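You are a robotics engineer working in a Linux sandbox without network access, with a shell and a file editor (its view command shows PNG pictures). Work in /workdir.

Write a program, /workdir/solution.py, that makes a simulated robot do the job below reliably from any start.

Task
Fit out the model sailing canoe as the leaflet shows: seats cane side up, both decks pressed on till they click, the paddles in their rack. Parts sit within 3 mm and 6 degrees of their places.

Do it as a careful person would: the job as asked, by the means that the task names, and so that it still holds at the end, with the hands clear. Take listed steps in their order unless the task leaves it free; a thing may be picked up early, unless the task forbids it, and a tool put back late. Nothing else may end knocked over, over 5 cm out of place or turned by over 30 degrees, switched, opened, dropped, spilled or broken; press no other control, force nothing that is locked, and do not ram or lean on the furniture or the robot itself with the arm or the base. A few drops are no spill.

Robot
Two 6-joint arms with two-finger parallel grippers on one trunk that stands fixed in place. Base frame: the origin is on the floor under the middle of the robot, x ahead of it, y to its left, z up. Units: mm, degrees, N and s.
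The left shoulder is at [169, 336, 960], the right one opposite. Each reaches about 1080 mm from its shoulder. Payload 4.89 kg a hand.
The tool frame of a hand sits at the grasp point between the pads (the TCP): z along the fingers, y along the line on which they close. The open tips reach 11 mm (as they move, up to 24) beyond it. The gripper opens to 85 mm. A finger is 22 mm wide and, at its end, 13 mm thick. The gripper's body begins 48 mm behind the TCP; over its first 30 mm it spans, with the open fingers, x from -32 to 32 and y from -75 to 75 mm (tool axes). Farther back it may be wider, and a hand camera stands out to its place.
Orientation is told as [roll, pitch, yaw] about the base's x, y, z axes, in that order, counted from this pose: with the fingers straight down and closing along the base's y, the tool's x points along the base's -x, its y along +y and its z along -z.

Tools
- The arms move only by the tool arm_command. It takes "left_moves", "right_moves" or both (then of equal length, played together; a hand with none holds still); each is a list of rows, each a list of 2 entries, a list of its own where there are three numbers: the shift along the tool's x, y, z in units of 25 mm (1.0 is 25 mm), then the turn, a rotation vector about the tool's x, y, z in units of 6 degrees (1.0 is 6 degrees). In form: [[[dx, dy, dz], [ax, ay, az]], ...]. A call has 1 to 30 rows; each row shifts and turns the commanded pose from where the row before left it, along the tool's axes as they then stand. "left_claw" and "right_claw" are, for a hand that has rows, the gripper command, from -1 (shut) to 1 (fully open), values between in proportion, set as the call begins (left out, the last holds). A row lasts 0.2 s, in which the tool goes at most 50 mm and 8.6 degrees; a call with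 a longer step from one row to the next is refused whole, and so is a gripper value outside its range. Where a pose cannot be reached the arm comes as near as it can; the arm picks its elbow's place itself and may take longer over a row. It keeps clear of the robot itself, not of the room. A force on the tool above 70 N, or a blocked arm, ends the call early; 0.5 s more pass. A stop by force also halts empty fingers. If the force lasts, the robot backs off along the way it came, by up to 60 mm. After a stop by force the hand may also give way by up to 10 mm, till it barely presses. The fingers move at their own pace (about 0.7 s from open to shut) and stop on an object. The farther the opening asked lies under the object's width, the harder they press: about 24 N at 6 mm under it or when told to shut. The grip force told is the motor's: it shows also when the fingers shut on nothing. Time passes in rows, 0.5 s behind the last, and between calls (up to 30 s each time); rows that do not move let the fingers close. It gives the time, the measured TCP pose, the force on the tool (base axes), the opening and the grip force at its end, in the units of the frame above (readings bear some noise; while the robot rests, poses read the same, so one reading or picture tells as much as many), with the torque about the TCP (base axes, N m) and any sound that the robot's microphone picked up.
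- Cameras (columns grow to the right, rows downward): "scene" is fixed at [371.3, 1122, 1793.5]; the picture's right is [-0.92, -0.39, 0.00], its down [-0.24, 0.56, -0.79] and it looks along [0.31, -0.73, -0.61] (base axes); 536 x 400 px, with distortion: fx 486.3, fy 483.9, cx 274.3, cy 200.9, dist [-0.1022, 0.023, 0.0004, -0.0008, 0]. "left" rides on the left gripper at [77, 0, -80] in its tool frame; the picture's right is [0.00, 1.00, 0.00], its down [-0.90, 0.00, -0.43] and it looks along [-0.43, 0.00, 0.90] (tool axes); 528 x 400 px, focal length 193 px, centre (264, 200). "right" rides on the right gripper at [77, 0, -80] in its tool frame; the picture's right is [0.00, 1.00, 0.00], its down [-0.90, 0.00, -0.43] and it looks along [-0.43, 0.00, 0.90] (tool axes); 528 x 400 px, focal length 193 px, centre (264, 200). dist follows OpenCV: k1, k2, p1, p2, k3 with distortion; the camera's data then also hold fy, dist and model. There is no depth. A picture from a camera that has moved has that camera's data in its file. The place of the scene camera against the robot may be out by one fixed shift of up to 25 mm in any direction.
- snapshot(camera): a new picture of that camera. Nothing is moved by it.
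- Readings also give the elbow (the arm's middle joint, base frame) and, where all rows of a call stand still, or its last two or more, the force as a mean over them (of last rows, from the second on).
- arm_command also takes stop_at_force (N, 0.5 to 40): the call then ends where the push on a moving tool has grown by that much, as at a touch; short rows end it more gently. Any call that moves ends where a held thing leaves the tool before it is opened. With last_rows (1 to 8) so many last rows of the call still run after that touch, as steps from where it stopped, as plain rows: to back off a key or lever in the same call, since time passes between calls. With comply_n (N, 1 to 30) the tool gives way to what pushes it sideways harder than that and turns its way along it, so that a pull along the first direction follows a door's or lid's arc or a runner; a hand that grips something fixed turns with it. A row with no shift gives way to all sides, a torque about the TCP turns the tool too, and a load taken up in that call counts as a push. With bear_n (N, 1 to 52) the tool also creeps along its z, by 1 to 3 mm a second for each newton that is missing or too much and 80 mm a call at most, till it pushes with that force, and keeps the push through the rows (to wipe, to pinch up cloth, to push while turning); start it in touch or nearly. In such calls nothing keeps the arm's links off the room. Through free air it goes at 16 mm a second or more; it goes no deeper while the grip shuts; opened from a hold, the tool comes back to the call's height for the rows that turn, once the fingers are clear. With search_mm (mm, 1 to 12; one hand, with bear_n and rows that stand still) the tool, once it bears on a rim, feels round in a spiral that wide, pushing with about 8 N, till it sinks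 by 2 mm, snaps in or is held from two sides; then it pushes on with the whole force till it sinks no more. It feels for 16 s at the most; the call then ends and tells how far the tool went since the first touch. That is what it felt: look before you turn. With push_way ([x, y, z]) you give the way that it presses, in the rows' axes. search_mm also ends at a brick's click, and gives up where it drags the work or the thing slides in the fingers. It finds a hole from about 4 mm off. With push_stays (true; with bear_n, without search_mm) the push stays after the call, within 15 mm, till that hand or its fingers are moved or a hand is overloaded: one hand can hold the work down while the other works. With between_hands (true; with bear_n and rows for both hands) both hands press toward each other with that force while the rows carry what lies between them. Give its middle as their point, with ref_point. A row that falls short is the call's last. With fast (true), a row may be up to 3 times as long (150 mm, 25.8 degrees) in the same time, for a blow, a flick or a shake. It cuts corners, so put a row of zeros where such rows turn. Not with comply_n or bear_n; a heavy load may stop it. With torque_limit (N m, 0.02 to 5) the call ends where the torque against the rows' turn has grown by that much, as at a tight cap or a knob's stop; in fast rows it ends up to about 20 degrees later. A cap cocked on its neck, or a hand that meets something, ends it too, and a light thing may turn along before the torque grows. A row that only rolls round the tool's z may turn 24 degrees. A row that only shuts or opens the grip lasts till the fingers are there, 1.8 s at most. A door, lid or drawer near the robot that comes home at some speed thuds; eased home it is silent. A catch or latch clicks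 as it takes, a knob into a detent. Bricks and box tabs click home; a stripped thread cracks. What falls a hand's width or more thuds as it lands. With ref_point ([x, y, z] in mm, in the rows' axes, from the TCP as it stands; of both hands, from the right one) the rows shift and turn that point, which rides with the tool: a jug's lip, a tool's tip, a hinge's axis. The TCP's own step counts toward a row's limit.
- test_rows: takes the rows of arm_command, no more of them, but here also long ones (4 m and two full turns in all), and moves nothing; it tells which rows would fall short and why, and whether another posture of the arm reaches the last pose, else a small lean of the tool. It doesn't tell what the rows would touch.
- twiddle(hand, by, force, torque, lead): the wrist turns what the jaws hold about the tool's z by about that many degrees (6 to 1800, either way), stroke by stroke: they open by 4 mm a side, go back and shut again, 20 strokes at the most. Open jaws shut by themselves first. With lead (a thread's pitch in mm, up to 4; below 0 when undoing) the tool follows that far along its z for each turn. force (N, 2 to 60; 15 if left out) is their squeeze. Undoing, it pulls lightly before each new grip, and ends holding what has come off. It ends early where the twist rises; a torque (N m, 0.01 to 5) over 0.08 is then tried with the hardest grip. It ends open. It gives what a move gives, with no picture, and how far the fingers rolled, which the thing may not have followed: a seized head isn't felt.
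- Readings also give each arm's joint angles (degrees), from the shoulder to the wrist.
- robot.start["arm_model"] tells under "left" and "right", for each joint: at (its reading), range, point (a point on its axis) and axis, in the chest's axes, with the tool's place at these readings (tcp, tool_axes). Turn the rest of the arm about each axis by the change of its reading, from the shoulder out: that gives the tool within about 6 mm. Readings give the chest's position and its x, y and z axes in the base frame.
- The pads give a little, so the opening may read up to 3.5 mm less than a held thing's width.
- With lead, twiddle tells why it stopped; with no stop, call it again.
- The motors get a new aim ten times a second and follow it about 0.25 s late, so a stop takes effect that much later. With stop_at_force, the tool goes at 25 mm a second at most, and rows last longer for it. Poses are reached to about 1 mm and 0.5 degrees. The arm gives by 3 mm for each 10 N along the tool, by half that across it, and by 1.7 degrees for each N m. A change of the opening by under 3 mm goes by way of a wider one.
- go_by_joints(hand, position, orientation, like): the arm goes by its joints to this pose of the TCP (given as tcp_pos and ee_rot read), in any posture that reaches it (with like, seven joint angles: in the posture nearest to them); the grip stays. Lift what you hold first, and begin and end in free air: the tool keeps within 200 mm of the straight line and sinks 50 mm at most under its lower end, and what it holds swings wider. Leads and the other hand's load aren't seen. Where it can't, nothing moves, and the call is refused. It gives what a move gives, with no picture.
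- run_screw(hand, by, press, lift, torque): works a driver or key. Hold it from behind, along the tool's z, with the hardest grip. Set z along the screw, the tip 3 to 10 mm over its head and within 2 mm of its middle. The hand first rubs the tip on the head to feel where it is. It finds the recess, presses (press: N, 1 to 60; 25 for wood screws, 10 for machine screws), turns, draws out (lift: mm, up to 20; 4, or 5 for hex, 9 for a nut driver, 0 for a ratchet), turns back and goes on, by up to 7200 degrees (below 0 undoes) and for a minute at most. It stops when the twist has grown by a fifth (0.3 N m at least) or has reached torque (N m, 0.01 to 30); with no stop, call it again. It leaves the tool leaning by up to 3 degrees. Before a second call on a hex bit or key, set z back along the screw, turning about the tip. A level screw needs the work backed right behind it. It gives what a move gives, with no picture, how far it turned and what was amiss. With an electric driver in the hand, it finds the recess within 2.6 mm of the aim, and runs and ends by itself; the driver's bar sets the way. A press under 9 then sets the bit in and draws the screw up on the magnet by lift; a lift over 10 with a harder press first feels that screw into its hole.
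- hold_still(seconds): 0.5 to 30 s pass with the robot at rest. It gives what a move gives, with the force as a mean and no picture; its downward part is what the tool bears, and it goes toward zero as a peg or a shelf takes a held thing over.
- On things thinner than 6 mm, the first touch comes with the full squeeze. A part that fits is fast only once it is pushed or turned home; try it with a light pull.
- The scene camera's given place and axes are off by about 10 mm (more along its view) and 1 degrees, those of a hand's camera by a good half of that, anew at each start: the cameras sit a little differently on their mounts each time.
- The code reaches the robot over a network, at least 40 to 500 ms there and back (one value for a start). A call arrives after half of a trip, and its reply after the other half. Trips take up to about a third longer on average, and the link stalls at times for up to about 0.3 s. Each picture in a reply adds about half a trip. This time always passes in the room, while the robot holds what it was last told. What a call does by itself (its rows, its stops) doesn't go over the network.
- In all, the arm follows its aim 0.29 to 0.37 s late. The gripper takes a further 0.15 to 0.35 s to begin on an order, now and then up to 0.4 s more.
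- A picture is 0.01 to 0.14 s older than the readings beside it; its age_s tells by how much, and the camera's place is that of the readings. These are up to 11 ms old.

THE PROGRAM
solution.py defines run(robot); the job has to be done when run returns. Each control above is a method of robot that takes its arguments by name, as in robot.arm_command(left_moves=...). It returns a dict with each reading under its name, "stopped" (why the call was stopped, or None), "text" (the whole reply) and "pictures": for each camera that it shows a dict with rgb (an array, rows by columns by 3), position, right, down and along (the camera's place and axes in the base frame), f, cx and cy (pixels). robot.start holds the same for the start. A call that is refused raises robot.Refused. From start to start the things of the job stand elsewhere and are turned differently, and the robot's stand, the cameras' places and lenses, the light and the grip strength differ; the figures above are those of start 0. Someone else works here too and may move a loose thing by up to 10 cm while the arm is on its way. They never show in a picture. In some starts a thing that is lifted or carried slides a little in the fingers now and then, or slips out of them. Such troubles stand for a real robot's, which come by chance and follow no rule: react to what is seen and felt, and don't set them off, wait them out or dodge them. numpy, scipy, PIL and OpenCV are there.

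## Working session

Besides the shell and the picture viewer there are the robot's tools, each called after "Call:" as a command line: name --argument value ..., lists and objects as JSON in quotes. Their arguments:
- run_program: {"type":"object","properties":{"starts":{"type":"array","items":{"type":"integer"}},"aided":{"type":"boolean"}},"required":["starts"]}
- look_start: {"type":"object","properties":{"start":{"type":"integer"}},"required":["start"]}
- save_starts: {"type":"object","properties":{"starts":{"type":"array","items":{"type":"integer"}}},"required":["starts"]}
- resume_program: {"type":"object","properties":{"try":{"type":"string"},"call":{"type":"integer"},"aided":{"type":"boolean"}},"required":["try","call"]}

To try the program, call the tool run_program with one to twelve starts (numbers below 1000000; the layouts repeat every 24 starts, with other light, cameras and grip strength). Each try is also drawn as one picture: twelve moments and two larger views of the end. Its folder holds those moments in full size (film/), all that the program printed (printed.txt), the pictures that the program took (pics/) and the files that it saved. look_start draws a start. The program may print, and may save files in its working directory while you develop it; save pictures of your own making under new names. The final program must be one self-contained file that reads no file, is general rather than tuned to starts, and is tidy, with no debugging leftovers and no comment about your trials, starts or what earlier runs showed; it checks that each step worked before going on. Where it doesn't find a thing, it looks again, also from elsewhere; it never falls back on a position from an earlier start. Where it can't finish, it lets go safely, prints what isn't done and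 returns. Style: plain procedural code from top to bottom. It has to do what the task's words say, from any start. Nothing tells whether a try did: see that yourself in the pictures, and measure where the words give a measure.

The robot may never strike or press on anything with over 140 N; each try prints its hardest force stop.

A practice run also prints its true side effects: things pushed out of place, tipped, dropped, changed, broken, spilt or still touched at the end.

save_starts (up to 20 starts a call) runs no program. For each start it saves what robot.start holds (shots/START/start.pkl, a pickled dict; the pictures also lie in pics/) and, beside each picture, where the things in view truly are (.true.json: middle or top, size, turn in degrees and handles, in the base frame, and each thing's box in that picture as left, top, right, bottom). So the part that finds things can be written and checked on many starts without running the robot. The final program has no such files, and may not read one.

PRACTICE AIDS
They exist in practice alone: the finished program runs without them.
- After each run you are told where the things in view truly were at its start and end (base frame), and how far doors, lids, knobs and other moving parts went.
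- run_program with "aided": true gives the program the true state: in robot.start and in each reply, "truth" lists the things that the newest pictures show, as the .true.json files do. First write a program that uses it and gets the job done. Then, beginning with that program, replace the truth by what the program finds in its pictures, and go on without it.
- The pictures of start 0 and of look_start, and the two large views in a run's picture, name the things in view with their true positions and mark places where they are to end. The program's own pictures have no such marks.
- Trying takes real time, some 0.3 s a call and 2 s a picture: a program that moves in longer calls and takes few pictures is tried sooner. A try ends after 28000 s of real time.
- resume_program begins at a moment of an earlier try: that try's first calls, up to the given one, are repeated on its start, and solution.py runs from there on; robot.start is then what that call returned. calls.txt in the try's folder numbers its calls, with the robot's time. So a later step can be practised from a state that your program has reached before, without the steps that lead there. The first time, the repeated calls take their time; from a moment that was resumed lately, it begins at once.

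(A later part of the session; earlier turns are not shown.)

View /workdir/pics/m1.png

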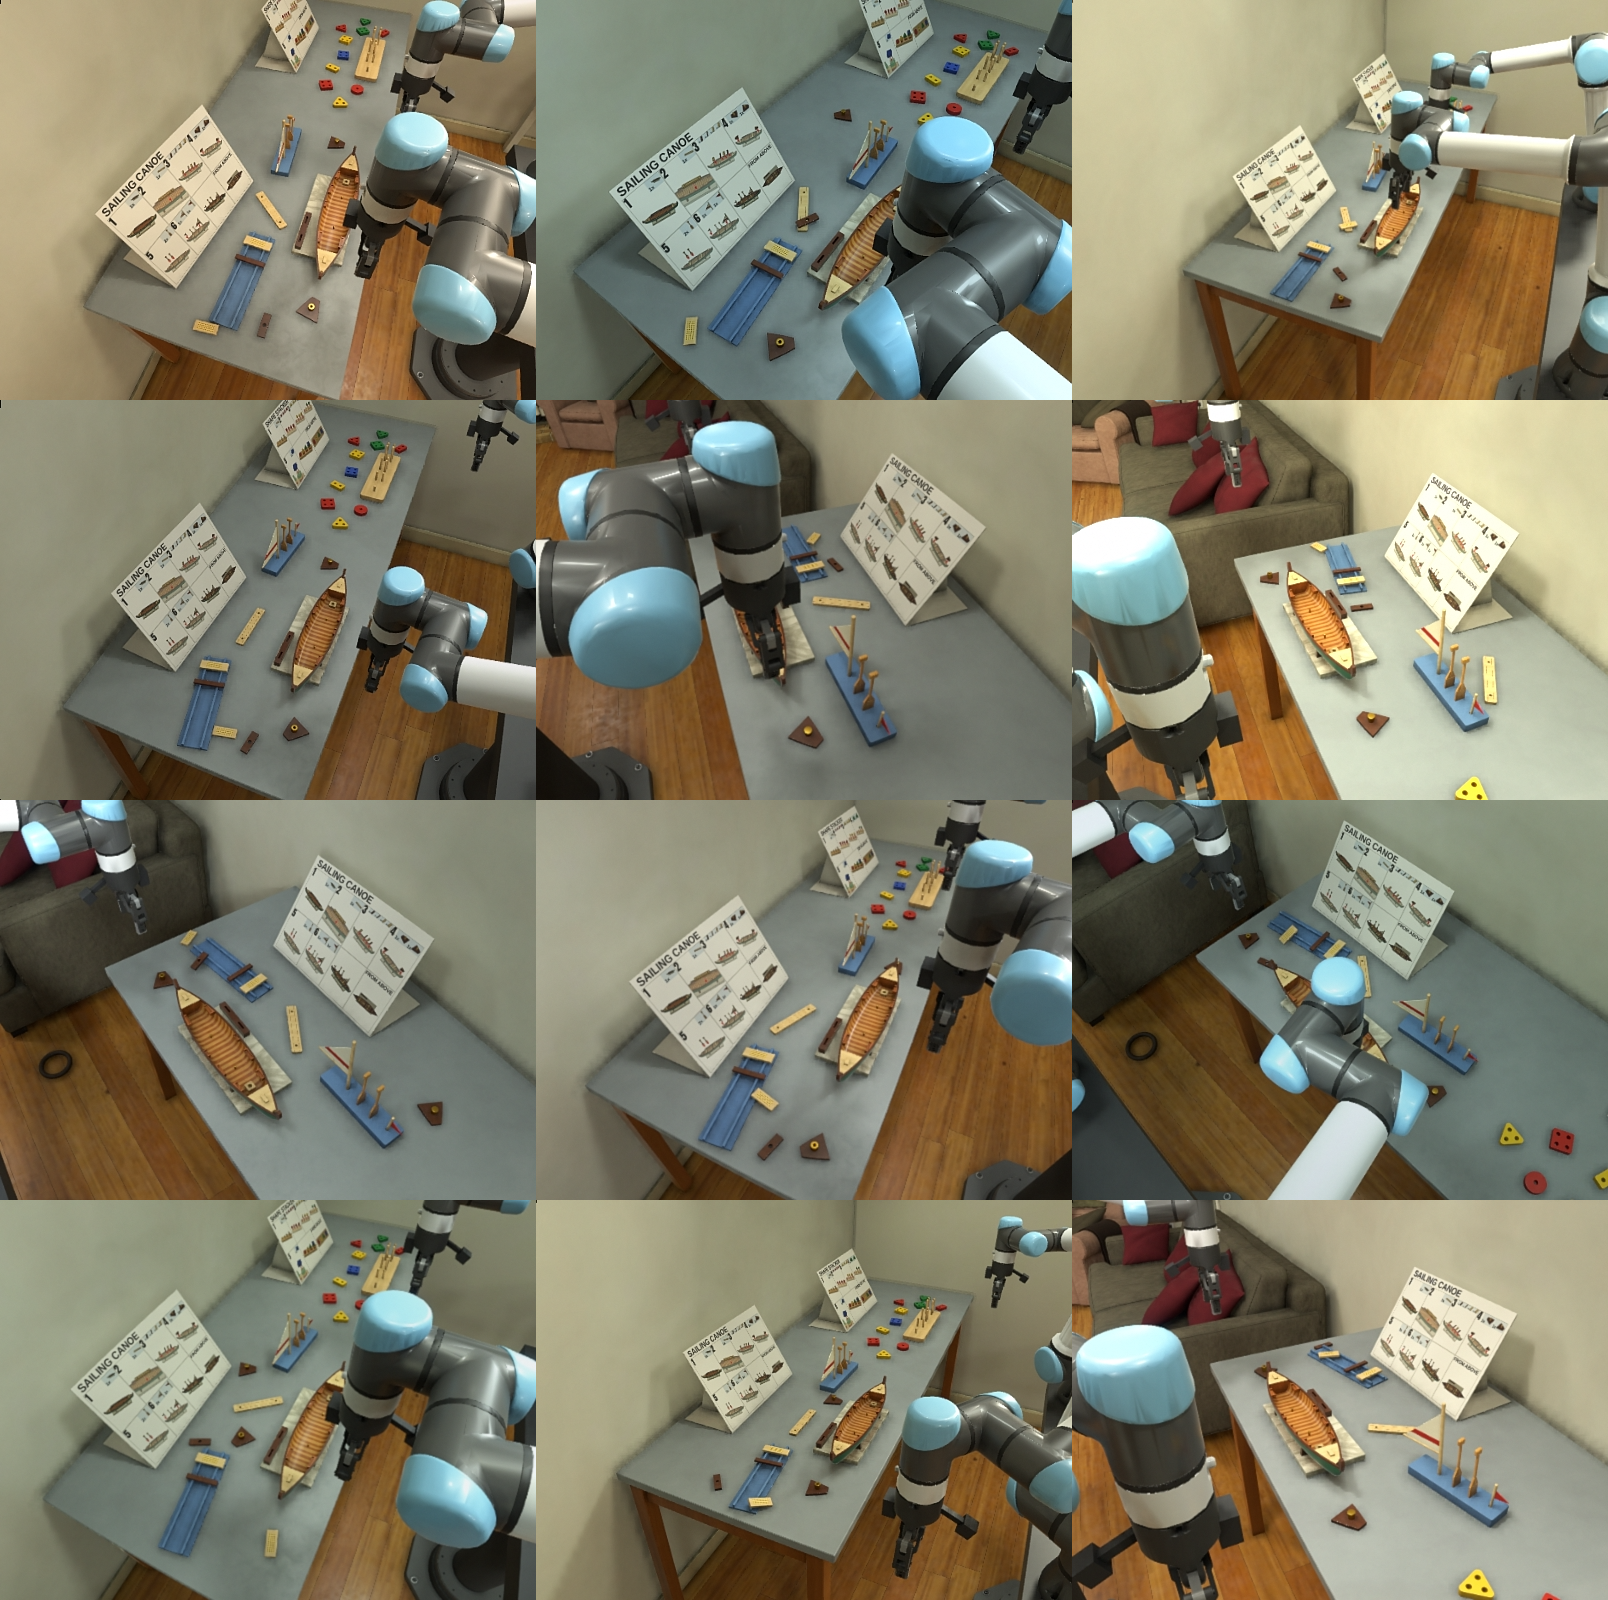

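```bash
cd /workdir; mkdir -p dev; cat > dev/motion.py <<'E'
import numpy as np, cv2, pickle
from scipy.spatial.transform import Rotation as Rot
R0=np.diag([-1.,1.,-1.])
def rpy(r,p,y): return Rot.from_euler('xyz',[r,p,y],degrees=True).as_matrix()@R0
def torpy(R): return Rot.from_matrix(R@R0).as_euler('xyz',degrees=True)
CAMP=np.array([77.,0,-80]); CAMR=np.array([[0,1,0],[-0.9026,0,-0.4305],[-0.4305,0,0.9026]]).T
class Arm:
    def __init__(s,robot,h):
        s.r=robot;s.h=h;s.last=robot.start
        s.p=np.array(robot.start[h+'_tcp_pos'],float); s.R=rpy(*robot.start[h+'_ee_rot'])
    def meas(s): return np.array(s.last[s.h+'_tcp_pos'],float), rpy(*s.last[s.h+'_ee_rot'])
    def rows(s,p,R,step=40,ang=8):
        p=np.array(p,float)
        rv=Rot.from_matrix(s.R.T@R).as_rotvec()
        n=max(1,int(np.ceil(max(np.linalg.norm(p-s.p)/step,np.degrees(np.linalg.norm(rv))/ang))))
        out=[];Rc=s.R
        for i in range(n):
            d=Rc.T@(p-s.p)/n
            out.append([list(d/25),list(np.degrees(rv)/n/6)])
            Rc=Rc@Rot.from_rotvec(rv/n).as_matrix()
        return out
    def go(s,p,R=None,claw=None,step=40,ang=8,hold=0,**kw):
        if R is None:R=s.R
        rows=s.rows(p,R,step,ang)+[[[0,0,0],[0,0,0]]]*hold
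        for i in range(0,len(rows),30):
            a={s.h+'_moves':rows[i:i+30]}
            if claw is not None:a[s.h+'_claw']=claw
            s.last=s.r.arm_command(**a,**kw)
            if s.last['stopped']:break
        s.p=np.array(p,float);s.R=R
        mp,mR=s.meas()
        if s.last['stopped'] or np.linalg.norm(mp-s.p)>8:
            print('stopped',s.last['stopped'],s.p,mp); s.p,s.R=mp,mR
        return s.last
    def campose(s,c,R): return np.array(c)-R@CAMP
def snap(robot,h,name):
    r=robot.snapshot(camera=h); pic=r['pictures'][h]
    pickle.dump({'pic':pic,'r':{k:v for k,v in r.items() if k!='pictures'}},open(name+'.pkl','wb'))
    return pic
E
cat dev/motion.py > solution.py; cat >> solution.py <<'E'
def run(robot):
    L=Arm(robot,'left')
    r=L.go([750,100,1050],rpy(0,0,0))
    print(r['text'],list(r['pictures']))
    snap(robot,'left','a0')
    R=rpy(0,-30,0)
    r=L.go(L.campose([850,100,1000],R),R); print(r['text'])
    snap(robot,'left','a1')
    for y in (150,0,-100):
        R=rpy(0,0,0)
        r=L.go(L.campose([680,y,1000],R),R); print(r['text'])
        snap(robot,'left','b%d'%y)
    print(robot.snapshot(camera='scene')['text'])
E
```

```text
(no output)
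```

Call:
run_program --starts '[4]' --aided true

```text
start 4: the program ran to its end; ended at 10 s after 11 calls; force stops 0; side effects: none; picture: runs/004_start4/film.png
truly, at the start (base frame, mm): short seat middle [830.0, 384.0, 744.0], turned 102.0 degrees; carrying yoke middle [930.0, 274.0, 760.0], turned -77.0 degrees; long seat middle [942.0, 218.0, 760.0], turned -77.0 degrees; mast thwart middle [759.0, 385.0, 744.0], turned -7.0 degrees; floor board middle [911.0, 37.0, 744.0], turned -93.0 degrees; mast middle [947.0, -204.0, 838.0], turned -96.0 degrees; pennant middle [925.0, -405.0, 783.0], turned 84.0 degrees; paddle middle [936.0, -302.0, 811.0], turned -6.0 degrees; paddle middle [932.0, -343.0, 811.0], turned -6.0 degrees; bow deck middle [769.0, -314.0, 752.0], turned -176.0 degrees; stern deck middle [666.0, 313.0, 752.0], turned -119.0 degrees; canoe hull middle [722.0, 10.0, 789.0], turned -90.0 degrees
truly, at the end (base frame, mm): short seat middle [830.0, 384.0, 744.0], turned 102.0 degrees; carrying yoke middle [930.0, 274.0, 760.0], turned -77.0 degrees; long seat middle [942.0, 218.0, 760.0], turned -77.0 degrees; mast thwart middle [759.0, 385.0, 744.0], turned -7.0 degrees; floor board middle [911.0, 37.0, 744.0], turned -93.0 degrees; mast middle [947.0, -204.0, 838.0], turned -96.0 degrees; pennant middle [925.0, -405.0, 783.0], turned 84.0 degrees; paddle middle [936.0, -302.0, 811.0], turned -6.0 degrees; paddle middle [932.0, -343.0, 811.0], turned -6.0 degrees; bow deck middle [769.0, -314.0, 752.0], turned -176.0 degrees; stern deck middle [666.0, 313.0, 752.0], turned -119.0 degrees; canoe hull middle [722.0, 10.0, 789.0], turned -90.0 degrees; parts block middle [936.0, -304.0, 751.0], turned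 -96.0 degrees; canoe leaflet middle [1121.0, 53.0, 873.0], turned -94.0 degrees
0.0, 112.9, 95.7, 90.0, -47.9]
right_elbow: [-17.7, -320.5, 1363.7]
left joints allow a turn about the tool's z of: [180.0, -160.0]
chest position: [0.1, 0.0, 959.9]
chest axes: [[1.0, 0.0, -0.0001], [0.0, 1.0, 0.0], [0.0001, 0.0, 1.0]]
time: 6.3
left_tcp_pos: [757.2, 147.2, 919.2]
left_ee_rot: [0.0, -0.2, -0.1]
left_ft_force: [-0.3, -0.6, 0.3]
left_ft_torque: [-0.02, -0.02, -0.02]
left_finger_gap: 84.9
left_finger_force: 0.1
left_joint angles: [11.1, 38.8, 0.0, 70.6, 109.6, 90.1, 11.0]
left_elbow: [323.2, 362.2, 1292.2]
right_tcp_pos: [403.9, -601.0, 1084.9]
right_ee_rot: [0.0, 0.0, 0.0]
right_ft_force: [0.9, -0.2, 0.3]
right_ft_torque: [0.0, -0.01, 0.03]
right_finger_gap: 85.0
right_finger_force: 0.1
right_joint angles: [-47.9, -17.1, 0.0, 112.9, 95.7, 90.0, -47.9]
right_elbow: [-17.7, -320.5, 1363.7]
left joints allow a turn about the tool's z of: [180.0, -160.0]
chest position: [-0.0, 0.0, 959.9]
chest axes: [[1.0, 0.0001, 0.0], [-0.0001, 1.0, 0.0], [0.0, 0.0, 1.0]]
time: 8.0
left_tcp_pos: [757.1, -0.4, 921.3]
left_ee_rot: [0.2, 0.0, -0.1]
left_ft_force: [-0.2, -0.5, 0.3]
left_ft_torque: [0.02, -0.03, -0.01]
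left_finger_gap: 84.9
left_finger_force: 0.1
left_joint angles: [21.7, 48.7, 0.0, 52.7, 101.2, 90.2, 21.5]
left_elbow: [351.7, 293.6, 1240.9]
right_tcp_pos: [403.8, -601.3, 1084.9]
right_ee_rot: [0.0, 0.0, 0.0]
right_ft_force: [-0.6, -0.4, -0.7]
right_ft_torque: [0.04, -0.05, -0.01]
right_finger_gap: 85.0
right_finger_force: 0.0
right_joint angles: [-47.9, -17.1, 0.0, 112.9, 95.7, 90.0, -47.9]
right_elbow: [-17.7, -320.5, 1363.7]
left joints allow a turn about the tool's z of: [190.0, -150.0]
chest position: [-0.0, -0.1, 959.9]
chest axes: [[1.0, -0.0001, 0.0], [0.0001, 1.0, 0.0001], [0.0, -0.0001, 1.0]]
time: 9.5
left_tcp_pos: [757.5, -100.8, 922.7]
left_ee_rot: [0.2, 0.0, -0.1]
left_ft_force: [0.3, -0.6, -0.8]
left_ft_torque: [-0.01, 0.01, 0.03]
left_finger_gap: 84.9
left_finger_force: 0.0
left_joint angles: [27.9, 60.1, 0.0, 30.9, 91.0, 90.2, 27.8]
left_elbow: [381.1, 241.6, 1171.5]
right_tcp_pos: [403.5, -601.5, 1084.9]
right_ee_rot: [0.0, 0.0, 0.0]
right_ft_force: [0.6, 0.2, -0.2]
right_ft_torque: [0.01, 0.0, 0.02]
right_finger_gap: 85.0
right_finger_force: 0.0
right_joint angles: [-48.0, -17.2, 0.0, 112.9, 95.7, 90.0, -47.9]
right_elbow: [-17.7, -320.5, 1363.7]
left joints allow a turn about the tool's z of: [200.0, -140.0]
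chest position: [-0.0, -0.1, 959.9]
chest axes: [[1.0, -0.0001, 0.0], [0.0001, 1.0, 0.0001], [0.0, -0.0001, 1.0]]
taken
```

```bash
cd /workdir; ls -R runs/004_start4; cat runs/004_start4/calls.txt; head -50 runs/004_start4/printed.txt; cat > dev/mont.py <<'E'
import sys,pickle,cv2,numpy as np
# usage: mont.py out scale cols files...
out,sc,cols=sys.argv[1],float(sys.argv[2]),int(sys.argv[3])
ims=[]
for f in sys.argv[4:]:
    rot=f.endswith('@'); f=f.rstrip('@')
    im=pickle.load(open(f,'rb'))['pic']['rgb'][...,::-1] if f.endswith('pkl') else cv2.imread(f)
    if rot: im=im[::-1,::-1]
    im=cv2.resize(np.ascontiguousarray(im),None,fx=sc,fy=sc,interpolation=cv2.INTER_CUBIC)
    cv2.putText(im,f.split('/')[-1],(3,14),0,0.5,(255,0,255),1)
    ims.append(im)
h=max(i.shape[0] for i in ims);w=max(i.shape[1] for i in ims)
W=np.zeros((h*((len(ims)+cols-1)//cols),w*cols,3),np.uint8)
for k,i in enumerate(ims): W[h*(k//cols):h*(k//cols)+i.shape[0],w*(k%cols):w*(k%cols)+i.shape[1]]=i
cv2.imwrite(out,W)
E
d=runs/004_start4; python3 dev/mont.py pics/m.png 1.6 2 $d/a0.pkl@ $d/a1.pkl@ $d/b150.pkl@ $d/b-100.pkl@
```

```text
runs/004_start4:
a0.pkl
a1.pkl
b-100.pkl
b0.pkl
b150.pkl
calls.txt
film
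film.png
pics
printed.txt
solution.py

runs/004_start4/film:
00_0s.png
01_0s.png
02_6s.png
03_6s.png
04_6s.png
05_6s.png
06_10s.png
07_10s.png
08_10s.png
09_10s.png
10_10s.png
11_10s.png

runs/004_start4/pics:
000_left.json
000_left.png
000_right.json
000_right.png
000_scene.json
000_scene.png
002_left.json
002_left.png
004_left.json
004_left.png
007_left.json
007_left.png
009_left.json
009_left.png
011_left.json
011_left.png
012_scene.json
012_scene.png
1 2.2 s arm_command
2 2.2 s snapshot
3 4.2 s arm_command
4 4.3 s snapshot
5 6.3 s arm_command
6 6.4 s snapshot
7 8.0 s arm_command
8 8.1 s snapshot
9 9.5 s arm_command
10 9.6 s snapshot
11 9.7 s snapshot
time: 2.2
left_tcp_pos: [745.9, 99.7, 1049.9]
left_ee_rot: [0.1, 0.1, 0.0]
left_ft_force: [0.3, -0.2, -0.3]
left_ft_torque: [0.02, 0.05, 0.04]
left_finger_gap: 84.9
left_finger_force: 0.1
left_joint angles: [14.8, 36.6, 0.0, 54.7, 91.2, 90.0, 14.8]
left_elbow: [302.5, 347.7, 1299.8]
right_tcp_pos: [403.8, -601.4, 1084.9]
right_ee_rot: [0.0, 0.0, 0.0]
right_ft_force: [0.5, -0.6, 0.8]
right_ft_torque: [0.01, 0.02, -0.02]
right_finger_gap: 85.0
right_finger_force: 0.0
right_joint angles: [-47.9, -17.1, 0.0, 112.9, 95.7, 90.0, -47.9]
right_elbow: [-17.7, -320.5, 1363.7]
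left joints allow a turn about the tool's z of: [190.0, -160.0]
chest position: [0.1, -0.1, 959.9]
chest axes: [[1.0, -0.0001, 0.0], [0.0001, 1.0, 0.0001], [0.0, -0.0001, 1.0]] []
time: 4.2
left_tcp_pos: [954.4, 103.2, 969.2]
left_ee_rot: [0.0, -29.6, 0.0]
left_ft_force: [0.6, -0.6, 0.5]
left_ft_torque: [-0.01, 0.01, 0.02]
left_finger_gap: 84.9
left_finger_force: 0.0
left_joint angles: [13.0, 55.9, 0.0, 43.9, 128.8, 96.4, 11.3]
left_elbow: [400.3, 334.2, 1196.7]
right_tcp_pos: [404.0, -601.2, 1084.9]
right_ee_rot: [0.0, 0.0, 0.0]
right_ft_force: [0.3, 0.1, -1.2]
right_ft_torque: [-0.03, 0.03, -0.03]
right_finger_gap: 85.0
right_finger_force: 0.1
right_joint angles: [-47.9, -17.1, 0.0, 112.9, 95.7, 90.0, -47.9]
right_elbow: [-17.7, -320.5, 1363.7]
left joints allow a turn about the tool's z of: [180.0, -160.0]
chest position: [0.1, 0.0, 959.9]
chest axes: [[1.0, 0.0, -0.0001], [0.0, 1.0, 0.0], [0.0001, 0.0, 1.0]]
time: 6.3
left_tcp_pos: [757.2, 147.2, 919.2]
left_ee_rot: [0.0, -0.2, -0.1]
left_ft_force: [-0.3, -0.6, 0.3]
left_ft_torque: [-0.02, -0.02, -0.02]
left_finger_gap: 84.9
left_finger_force: 0.1
left_joint angles: [11.1, 38.8, 0.0, 70.6, 109.6, 90.1, 11.0]
left_elbow: [323.2, 362.2, 1292.2]
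right_tcp_pos: [403.9, -601.0, 1084.9]
```

View /workdir/pics/m.png

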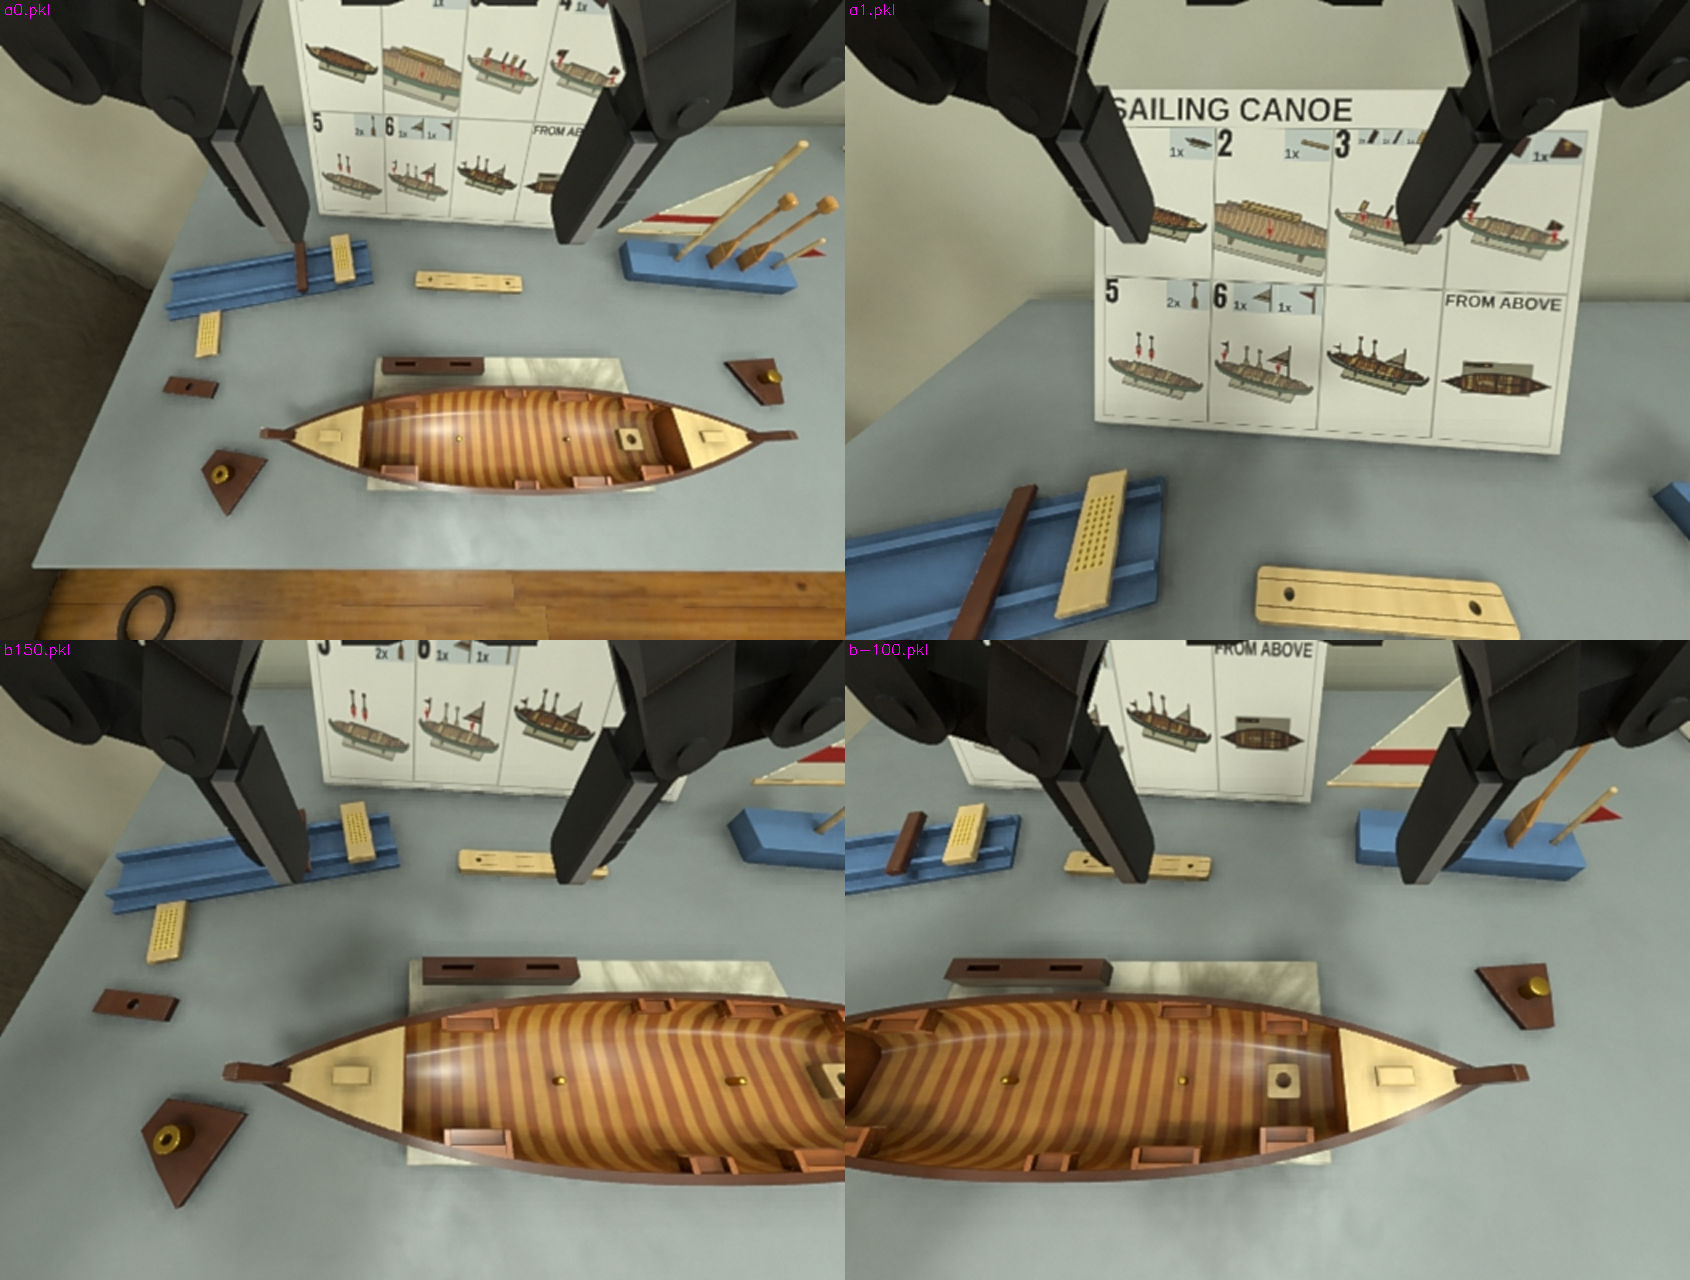

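View /workdir/runs/004_start4/film.png

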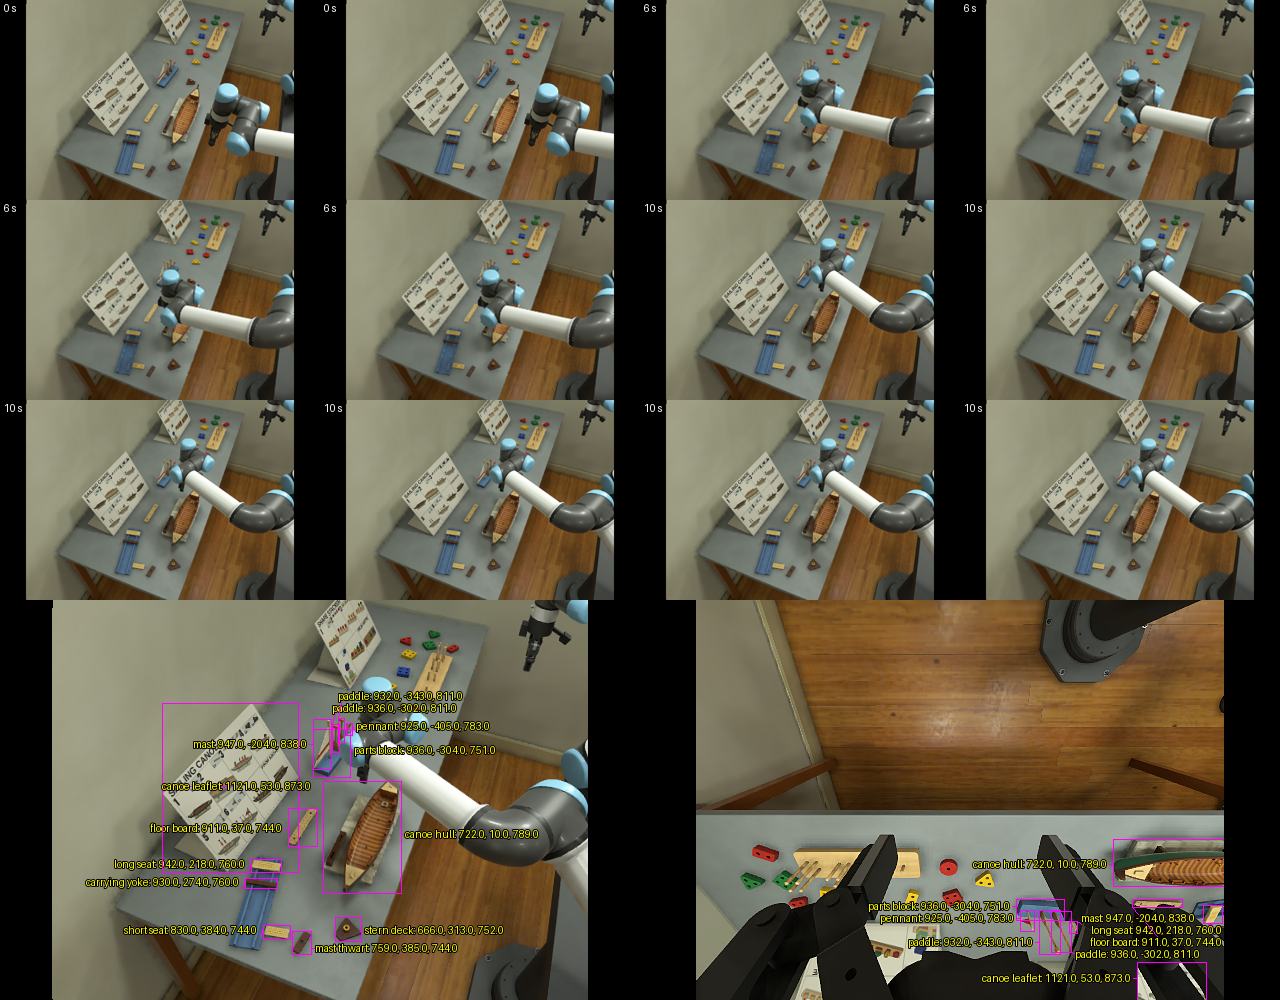

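```bash
cd /workdir; cat dev/motion.py > solution.py; cat >> solution.py <<'E'
def run(robot):
    L=Arm(robot,'left')
    r=L.go([750,100,1050],rpy(0,0,0))
    R=rpy(0,-40,-4)
    c=np.array([1121,53,873.])
    al=R@CAMR[:,2]; rt=R@CAMR[:,0]; dn=R@CAMR[:,1]
    print(al,rt,dn)
    r=L.go(L.campose(c-al*230,R),R)
    snap(robot,'left','l_all')
    print([t for t in r.get('truth',[])])
    for j,v in enumerate((85,-15)):
      for i,u in enumerate((150,50,-50,-130)):
        r=L.go(L.campose(c-al*155+rt*u+dn*v,R),R,stop_at_force=3,step=20); print(r['left_tcp_pos'],r['stopped'])
        snap(robot,'left','l%d%d'%(j,i))
    r=L.go(L.campose(c-al*230,R),R)
    print(robot.snapshot(camera='scene')['truth'])
E
```

```text
(no output)
```

Call:
run_program --starts '[4]' --aided true

```text
start 4: the program ran to its end; ended at 23 s after 21 calls; force stops 0; side effects: none; picture: runs/005_start4/film.png
truly, at the start (base frame, mm): short seat middle [830.0, 384.0, 744.0], turned 102.0 degrees; carrying yoke middle [930.0, 274.0, 760.0], turned -77.0 degrees; long seat middle [942.0, 218.0, 760.0], turned -77.0 degrees; mast thwart middle [759.0, 385.0, 744.0], turned -7.0 degrees; floor board middle [911.0, 37.0, 744.0], turned -93.0 degrees; mast middle [947.0, -204.0, 838.0], turned -96.0 degrees; pennant middle [925.0, -405.0, 783.0], turned 84.0 degrees; paddle middle [936.0, -302.0, 811.0], turned -6.0 degrees; paddle middle [932.0, -343.0, 811.0], turned -6.0 degrees; bow deck middle [769.0, -314.0, 752.0], turned -176.0 degrees; stern deck middle [666.0, 313.0, 752.0], turned -119.0 degrees; canoe hull middle [722.0, 10.0, 789.0], turned -90.0 degrees
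truly, at the end (base frame, mm): short seat middle [830.0, 384.0, 744.0], turned 102.0 degrees; carrying yoke middle [930.0, 274.0, 760.0], turned -77.0 degrees; long seat middle [942.0, 218.0, 760.0], turned -77.0 degrees; mast thwart middle [759.0, 385.0, 744.0], turned -7.0 degrees; floor board middle [911.0, 37.0, 744.0], turned -93.0 degrees; mast middle [947.0, -204.0, 838.0], turned -96.0 degrees; pennant middle [925.0, -405.0, 783.0], turned 84.0 degrees; paddle middle [936.0, -302.0, 811.0], turned -6.0 degrees; paddle middle [932.0, -343.0, 811.0], turned -6.0 degrees; bow deck middle [769.0, -314.0, 752.0], turned -176.0 degrees; stern deck middle [666.0, 313.0, 752.0], turned -119.0 degrees; canoe leaflet middle [1121.0, 53.0, 873.0], turned -94.0 degrees; parts rest middle [920.0, 318.0, 748.0], turned -77.0 degrees; canoe hull middle [722.0, 10.0, 789.0], turned -90.0 degrees; parts block middle [936.0, -304.0, 751.0], turned -96.0 degrees
] [1054.2   99.5  971.9]
[1054.2, 99.5, 971.9] None
[1093.4, 207.8, 910.3] None
stopped None [1087.72121463  105.44917427  911.84196256] [1093.4  207.8  910.5]
[1093.4, 207.8, 910.5] None
stopped None [1080.74556726    5.69276924  911.84196256] [1091.2  198.1  910.3]
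[1091.2, 198.1, 910.3] None
stopped None [1075.16504936  -74.11235478  911.84196256] [1087.5  181.6  908.8]
[1087.5, 181.6, 908.8] None
[{'name': 'short seat', 'centre': [830.0, 384.0, 744.0], 'size': [26.0, 63.0, 8.0], 'yaw': 102.0, 'tilt': 0, 'foot_top_z': [740.0, 748.0]}, {'name': 'carrying yoke', 'centre': [930.0, 274.0, 760.0], 'size': [14.0, 86.0, 8.0], 'yaw': -77.0, 'tilt': 0, 'foot_top_z': [756.0, 764.0]}, {'name': 'long seat', 'centre': [942.0, 218.0, 760.0], 'size': [26.0, 79.0, 8.0], 'yaw': -77.0, 'tilt': 0, 'foot_top_z': [756.0, 764.0]}, {'name': 'mast thwart', 'centre': [759.0, 385.0, 744.0], 'size': [20.0, 61.0, 8.0], 'yaw': -7.0, 'tilt': 0, 'foot_top_z': [740.0, 748.0]}, {'name': 'floor board', 'centre': [911.0, 37.0, 744.0], 'size': [150.0, 26.0, 9.0], 'yaw': -93.0, 'tilt': 0, 'foot_top_z': [740.0, 749.0]}, {'name': 'mast', 'centre': [947.0, -204.0, 838.0], 'size': [108.0, 8.0, 190.0], 'yaw': -96.0, 'tilt': 4, 'foot_top_z': [740.0, 936.0]}, {'name': 'pennant', 'centre': [925.0, -405.0, 783.0], 'size': [37.0, 6.0, 75.0], 'yaw': 84.0, 'tilt': 2, 'foot_top_z': [745.0, 821.0]}, {'name': 'paddle', 'centre': [936.0, -302.0, 811.0], 'size': [24.0, 8.0, 131.0], 'yaw': -6.0, 'tilt': 2, 'foot_top_z': [746.0, 877.0]}, {'name': 'paddle', 'centre': [932.0, -343.0, 811.0], 'size': [24.0, 8.0, 131.0], 'yaw': -6.0, 'tilt': 2, 'foot_top_z': [746.0, 877.0]}, {'name': 'bow deck', 'centre': [769.0, -314.0, 752.0], 'size': [56.0, 62.0, 24.0], 'yaw': -176.0, 'tilt': 0, 'foot_top_z': [740.0, 764.0]}, {'name': 'stern deck', 'centre': [666.0, 313.0, 752.0], 'size': [56.0, 62.0, 24.0], 'yaw': -119.0, 'tilt': 0, 'foot_top_z': [740.0, 764.0]}, {'name': 'canoe leaflet', 'centre': [1121.0, 53.0, 873.0], 'size': [420.0, 193.0, 265.0], 'yaw': -94.0, 'tilt': 0, 'foot_top_z': [740.0, 1005.0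]}, {'name': 'parts rest', 'centre': [920.0, 318.0, 748.0], 'size': [280.0, 80.0, 16.0], 'yaw': -77.0, 'tilt': 0, 'foot_top_z': [740.0, 756.0]}, {'name': 'canoe hull', 'centre': [722.0, 10.0, 789.0], 'size': [474.0, 145.0, 98.0], 'yaw': -90.0, 'tilt': 0, 'foot_top_z': [740.0, 838.0]}, {'name': 'parts block', 'centre': [936.0, -304.0, 751.0], 'size': [220.0, 60.0, 22.0], 'yaw': -96.0, 'tilt': 0, 'foot_top_z': [740.0, 762.0]}]
```

```bash
cd /workdir; d=runs/005_start4; cut -c1-200 $d/printed.txt | head -30;  python3 dev/mont.py pics/m.png 1.8 2 $d/l_all.pkl@ $d/l00.pkl@ $d/l01.pkl@ $d/l03.pkl@ $d/l10.pkl@ $d/l13.pkl@
```

```text
[ 0.90774561 -0.06347576 -0.41471165] [ 6.97564737e-02  9.97564050e-01 -3.46944695e-18] [ 0.41370143 -0.02892882  0.90996223]
[{'name': 'short seat', 'centre': [830.0, 384.0, 744.0], 'size': [26.0, 63.0, 8.0], 'yaw': 102.0, 'tilt': 0, 'foot_top_z': [740.0, 748.0]}, {'name': 'carrying yoke', 'centre': [930.0, 274.0, 760.0], '
stopped None [1136.06700517  202.31269707 1002.83818548] [1053.9  102.2  971.3]
[1053.9, 102.2, 971.3] None
stopped None [1129.0913578   102.55629205 1002.83818548] [1054.6  102.8  972. ]
[1054.6, 102.8, 972.0] None
stopped None [1122.11571042    2.79988702 1002.83818548] [1054.5  101.3  971.9]
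[1054.5, 101.3, 971.9] None
stopped None [1116.53519252  -77.005237   1002.83818548] [1054.2   99.5  971.9]
[1054.2, 99.5, 971.9] None
[1093.4, 207.8, 910.3] None
stopped None [1087.72121463  105.44917427  911.84196256] [1093.4  207.8  910.5]
[1093.4, 207.8, 910.5] None
stopped None [1080.74556726    5.69276924  911.84196256] [1091.2  198.1  910.3]
[1091.2, 198.1, 910.3] None
stopped None [1075.16504936  -74.11235478  911.84196256] [1087.5  181.6  908.8]
[1087.5, 181.6, 908.8] None
[{'name': 'short seat', 'centre': [830.0, 384.0, 744.0], 'size': [26.0, 63.0, 8.0], 'yaw': 102.0, 'tilt': 0, 'foot_top_z': [740.0, 748.0]}, {'name': 'carrying yoke', 'centre': [930.0, 274.0, 760.0], '
```

View /workdir/pics/m.png

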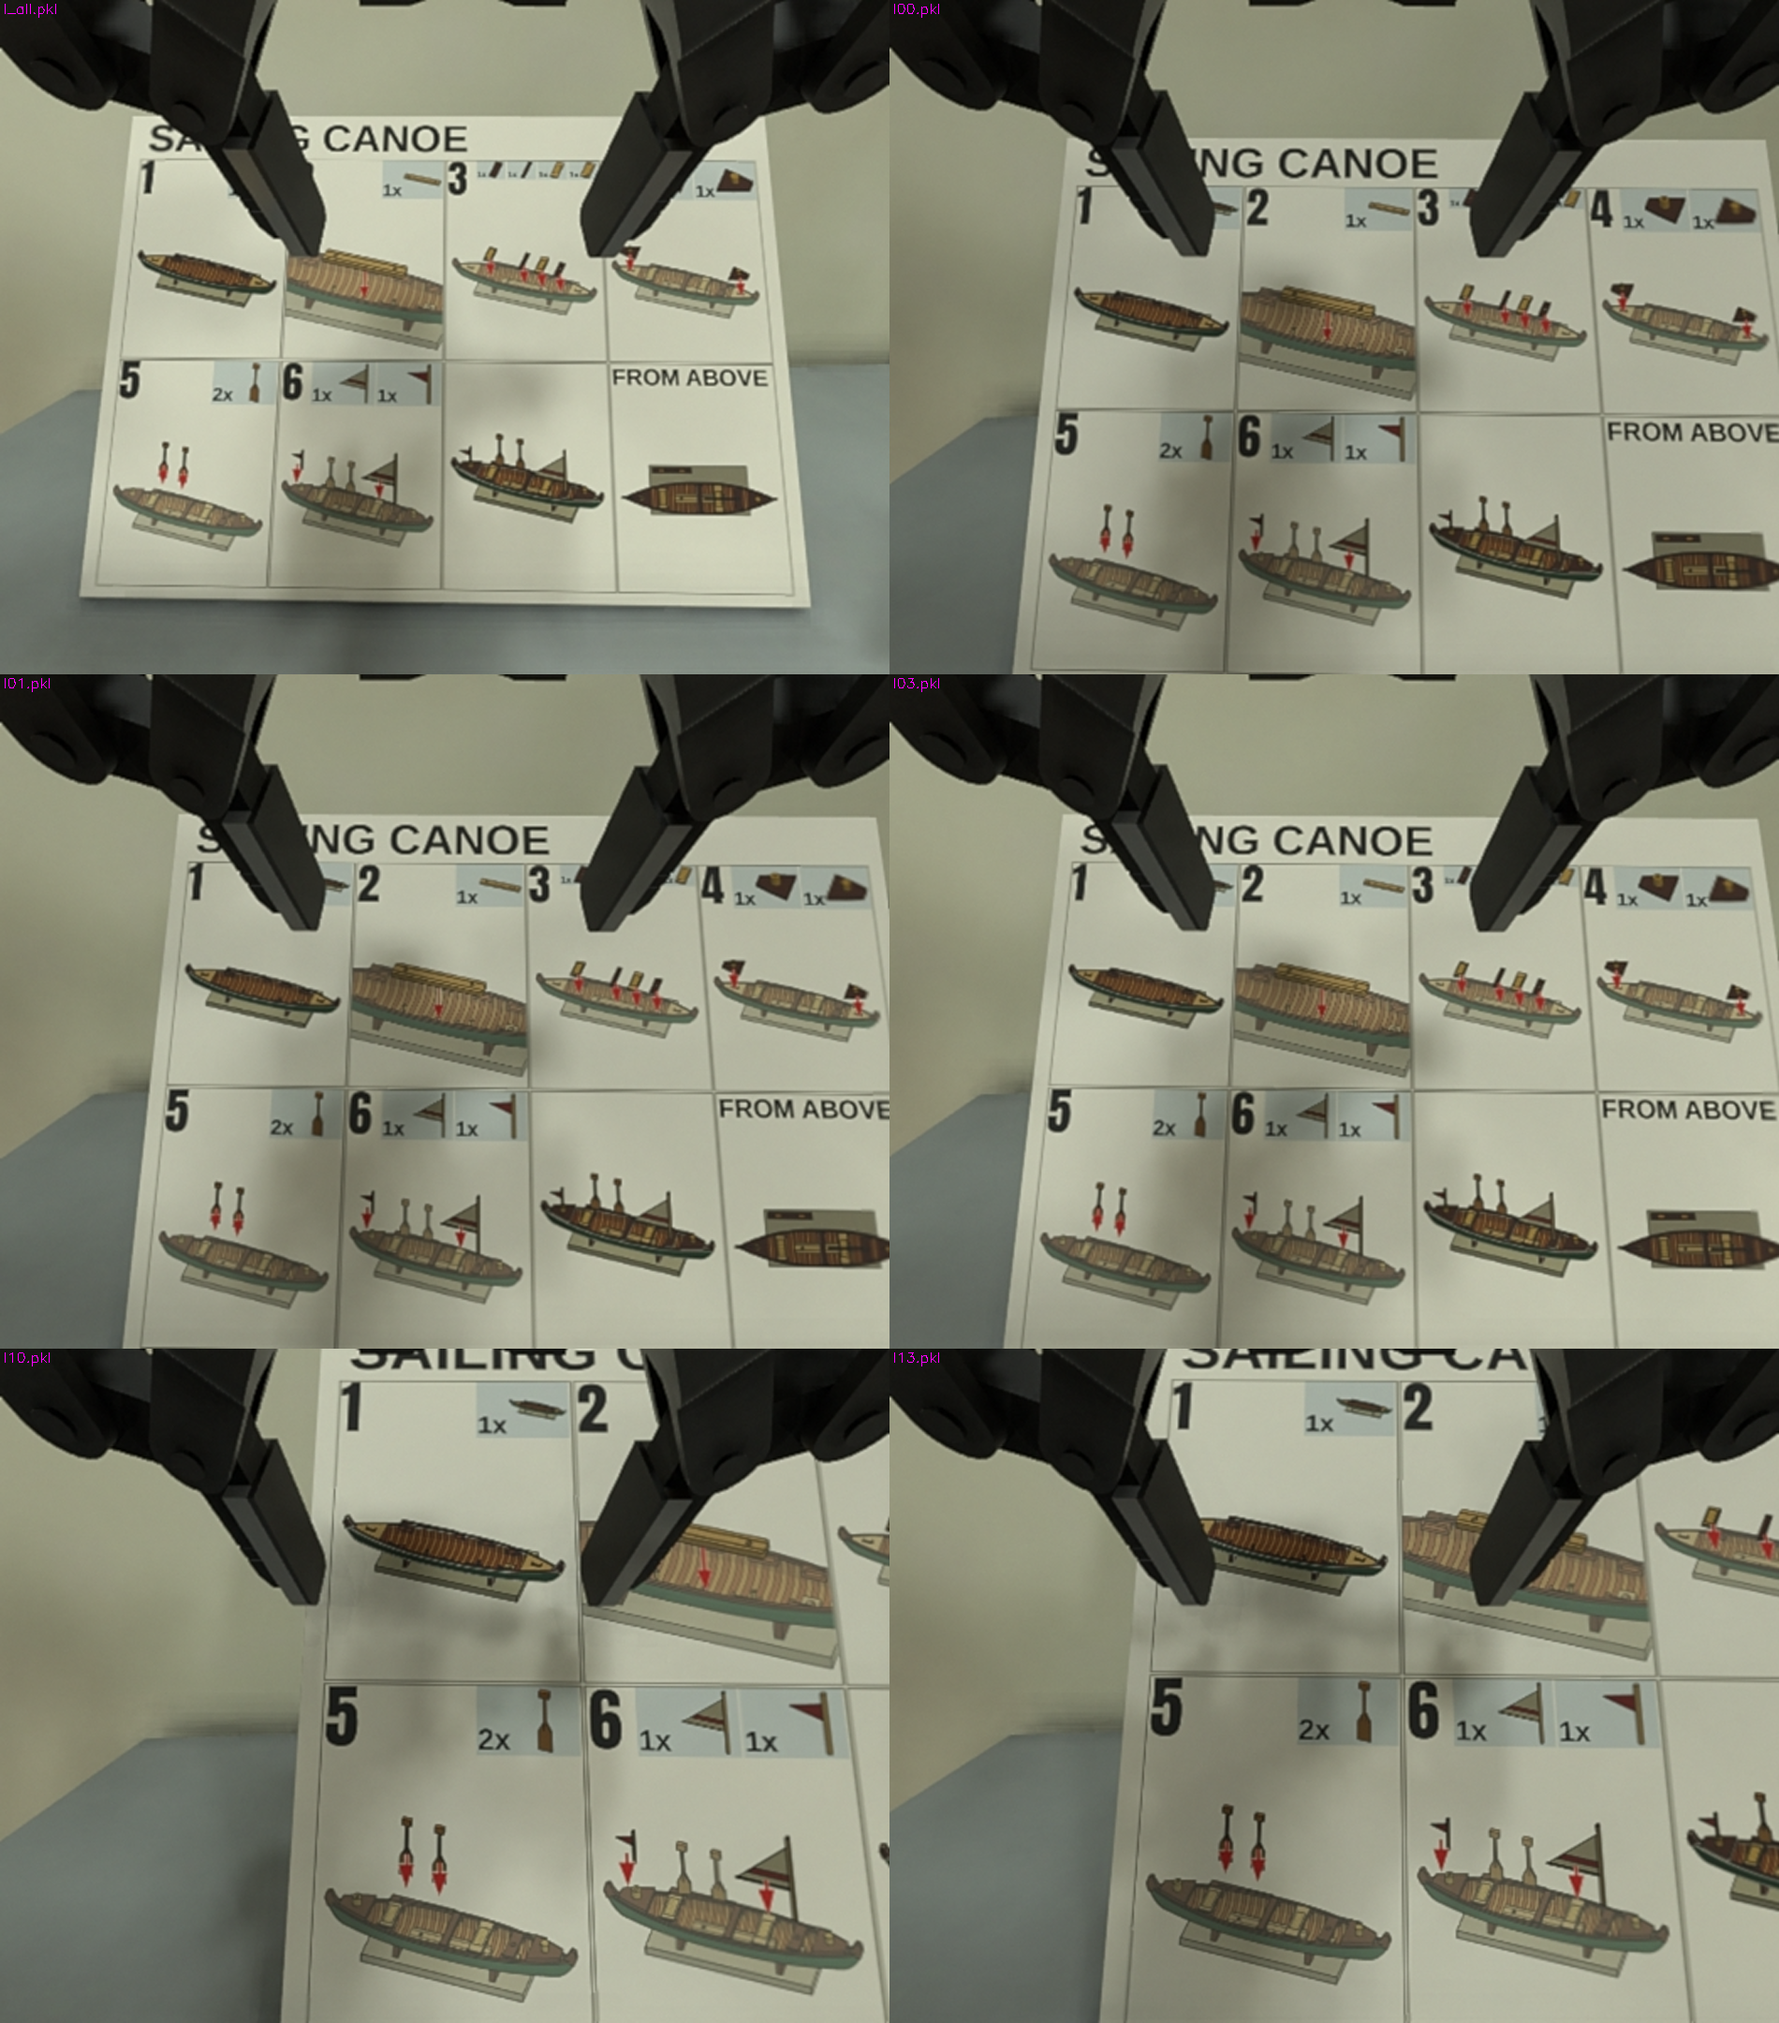

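```bash
cd /workdir; cat >> dev/motion.py <<'E'
def ik(h,p,R):
    """joint angles (6) and stretch for a UR-like arm; None if out of reach"""
    sg=1 if h=='left' else -1
    B=np.array([60,420*sg,960.])
    W=np.array(p)-242*R[:,2]-B
    rho=np.hypot(W[0],W[1])
    if rho<140: return None
    az=np.arctan2(W[1],W[0])+sg*np.arcsin(134/rho)
    r=np.array([np.cos(az),np.sin(az),0]);u=np.array([-np.sin(az),np.cos(az),0])
    a=np.cross(R[:,2],u); n=np.linalg.norm(a)
    if n<0.2: return None
    a/=n
    W1=W-100*a
    d=np.hypot(W1@r,W1[2])
    x6=np.cross(u,a)
    # roll of the last joint
    yref=np.cross(a,R[:,2]); q7=np.degrees(np.arctan2(-R[:,1]@a,R[:,1]@yref))
    return d,np.degrees(az),q7
def view(T,az,dist,el=64.5,up=0):
    """tool pose whose camera looks at T along azimuth az, el degrees down; T sits `up` degrees above the picture's middle"""
    R=rpy(0,0,az)@Rot.from_euler('y',(el+0-up-64.5),degrees=True).as_matrix()
    a=np.radians(az);e=np.radians(el)
    c=np.array(T)-dist*np.array([np.cos(a)*np.cos(e),np.sin(a)*np.cos(e),-np.sin(e)])
    return c-R@CAMP,R
E
python3 - <<'E'
exec(open('dev/motion.py').read())
print(ik('left',[383.1,618.7,996],R0),ik('right',[504.7,-243.8,1092],R0),ik('left',[757.5,-100.8,922.7],R0))
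print(ik('left',[954.4,103.2,969.2],rpy(0,-29.6,0)))
print(ik('left',[700,103.2,969.2],rpy(0,0,30)),ik('right',[700,103.2,969.2],rpy(0,0,30)))
p,R=view([722,0,800],30,150,50);print(p,torpy(R),R@CAMR[:,2])
E
```

```text
(np.float64(377.13801305844714), np.float64(52.27837829112437), np.float64(-52.27837829112437)) (np.float64(518.5441527413763), np.float64(5.3461097682745), np.float64(-5.3461097682745)) (np.float64(787.1872172713817), np.float64(-27.892279077091782), np.float64(27.892279077091782))
(np.float64(758.4120889656826), np.float64(-13.025898342336298), np.float64(11.373424930760137))
(np.float64(651.7832209054936), np.float64(-15.520059572042529), np.float64(45.52005957204252)) (np.float64(758.5128536514682), np.float64(29.937104758357695), np.float64(0.06289524164230212))
[720.40619039  -0.92018641 856.73411555] [  0.  -14.5  30. ] [ 0.55666429  0.32139028 -0.76606147]
```

```bash
cd /workdir; cat dev/motion.py > solution.py; cat >> solution.py <<'E'
def goyaw(A,p,R,**kw):
    y0=torpy(A.R)[2]; y1=torpy(R)[2]
    a=ik(A.h,A.p,A.R)[2]; b=ik(A.h,p,R)[2]
    if abs(a-b)>150:
        A.go((A.p+np.array(p))/2,rpy(0,0,y0+(b-a)/2))
    A.go(p,R,hold=2,**kw)
def run(robot):
    L=Arm(robot,'left');Rr=Arm(robot,'right')
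    T={t['name']:t for t in robot.start['truth']}
    hx,hy=722,10
    n=0
    for A,ys in ((L,(190,110,30)),(Rr,(-190,-110,-30))):
        home=A.p.copy()
        A.go([700,hy+ys[0],1000],R0)
        for az in ((0,70,-70,-165) if A is L else (0,-70,70,165)):
            for y in ys:
                for el,d in ((80,150),(55,180)):
                    p,R=view([hx,hy+y,812],az,d,el,up=el-64.5 if el>64.5 else 0)
                    k=ik(A.h,p,R)
                    if k is None or k[0]>805 or abs(k[2])>168 or p[2]<868: print('skip',az,y,el,p,k); continue
                    goyaw(A,p,R)
                    snap(robot,A.h,'h%02d'%n); n+=1
            ys=ys[::-1]
        goyaw(A,[700,hy+ys[0],1000],R0)
        A.go(home,R0)
    print(n)
E
```

```text
(no output)
```

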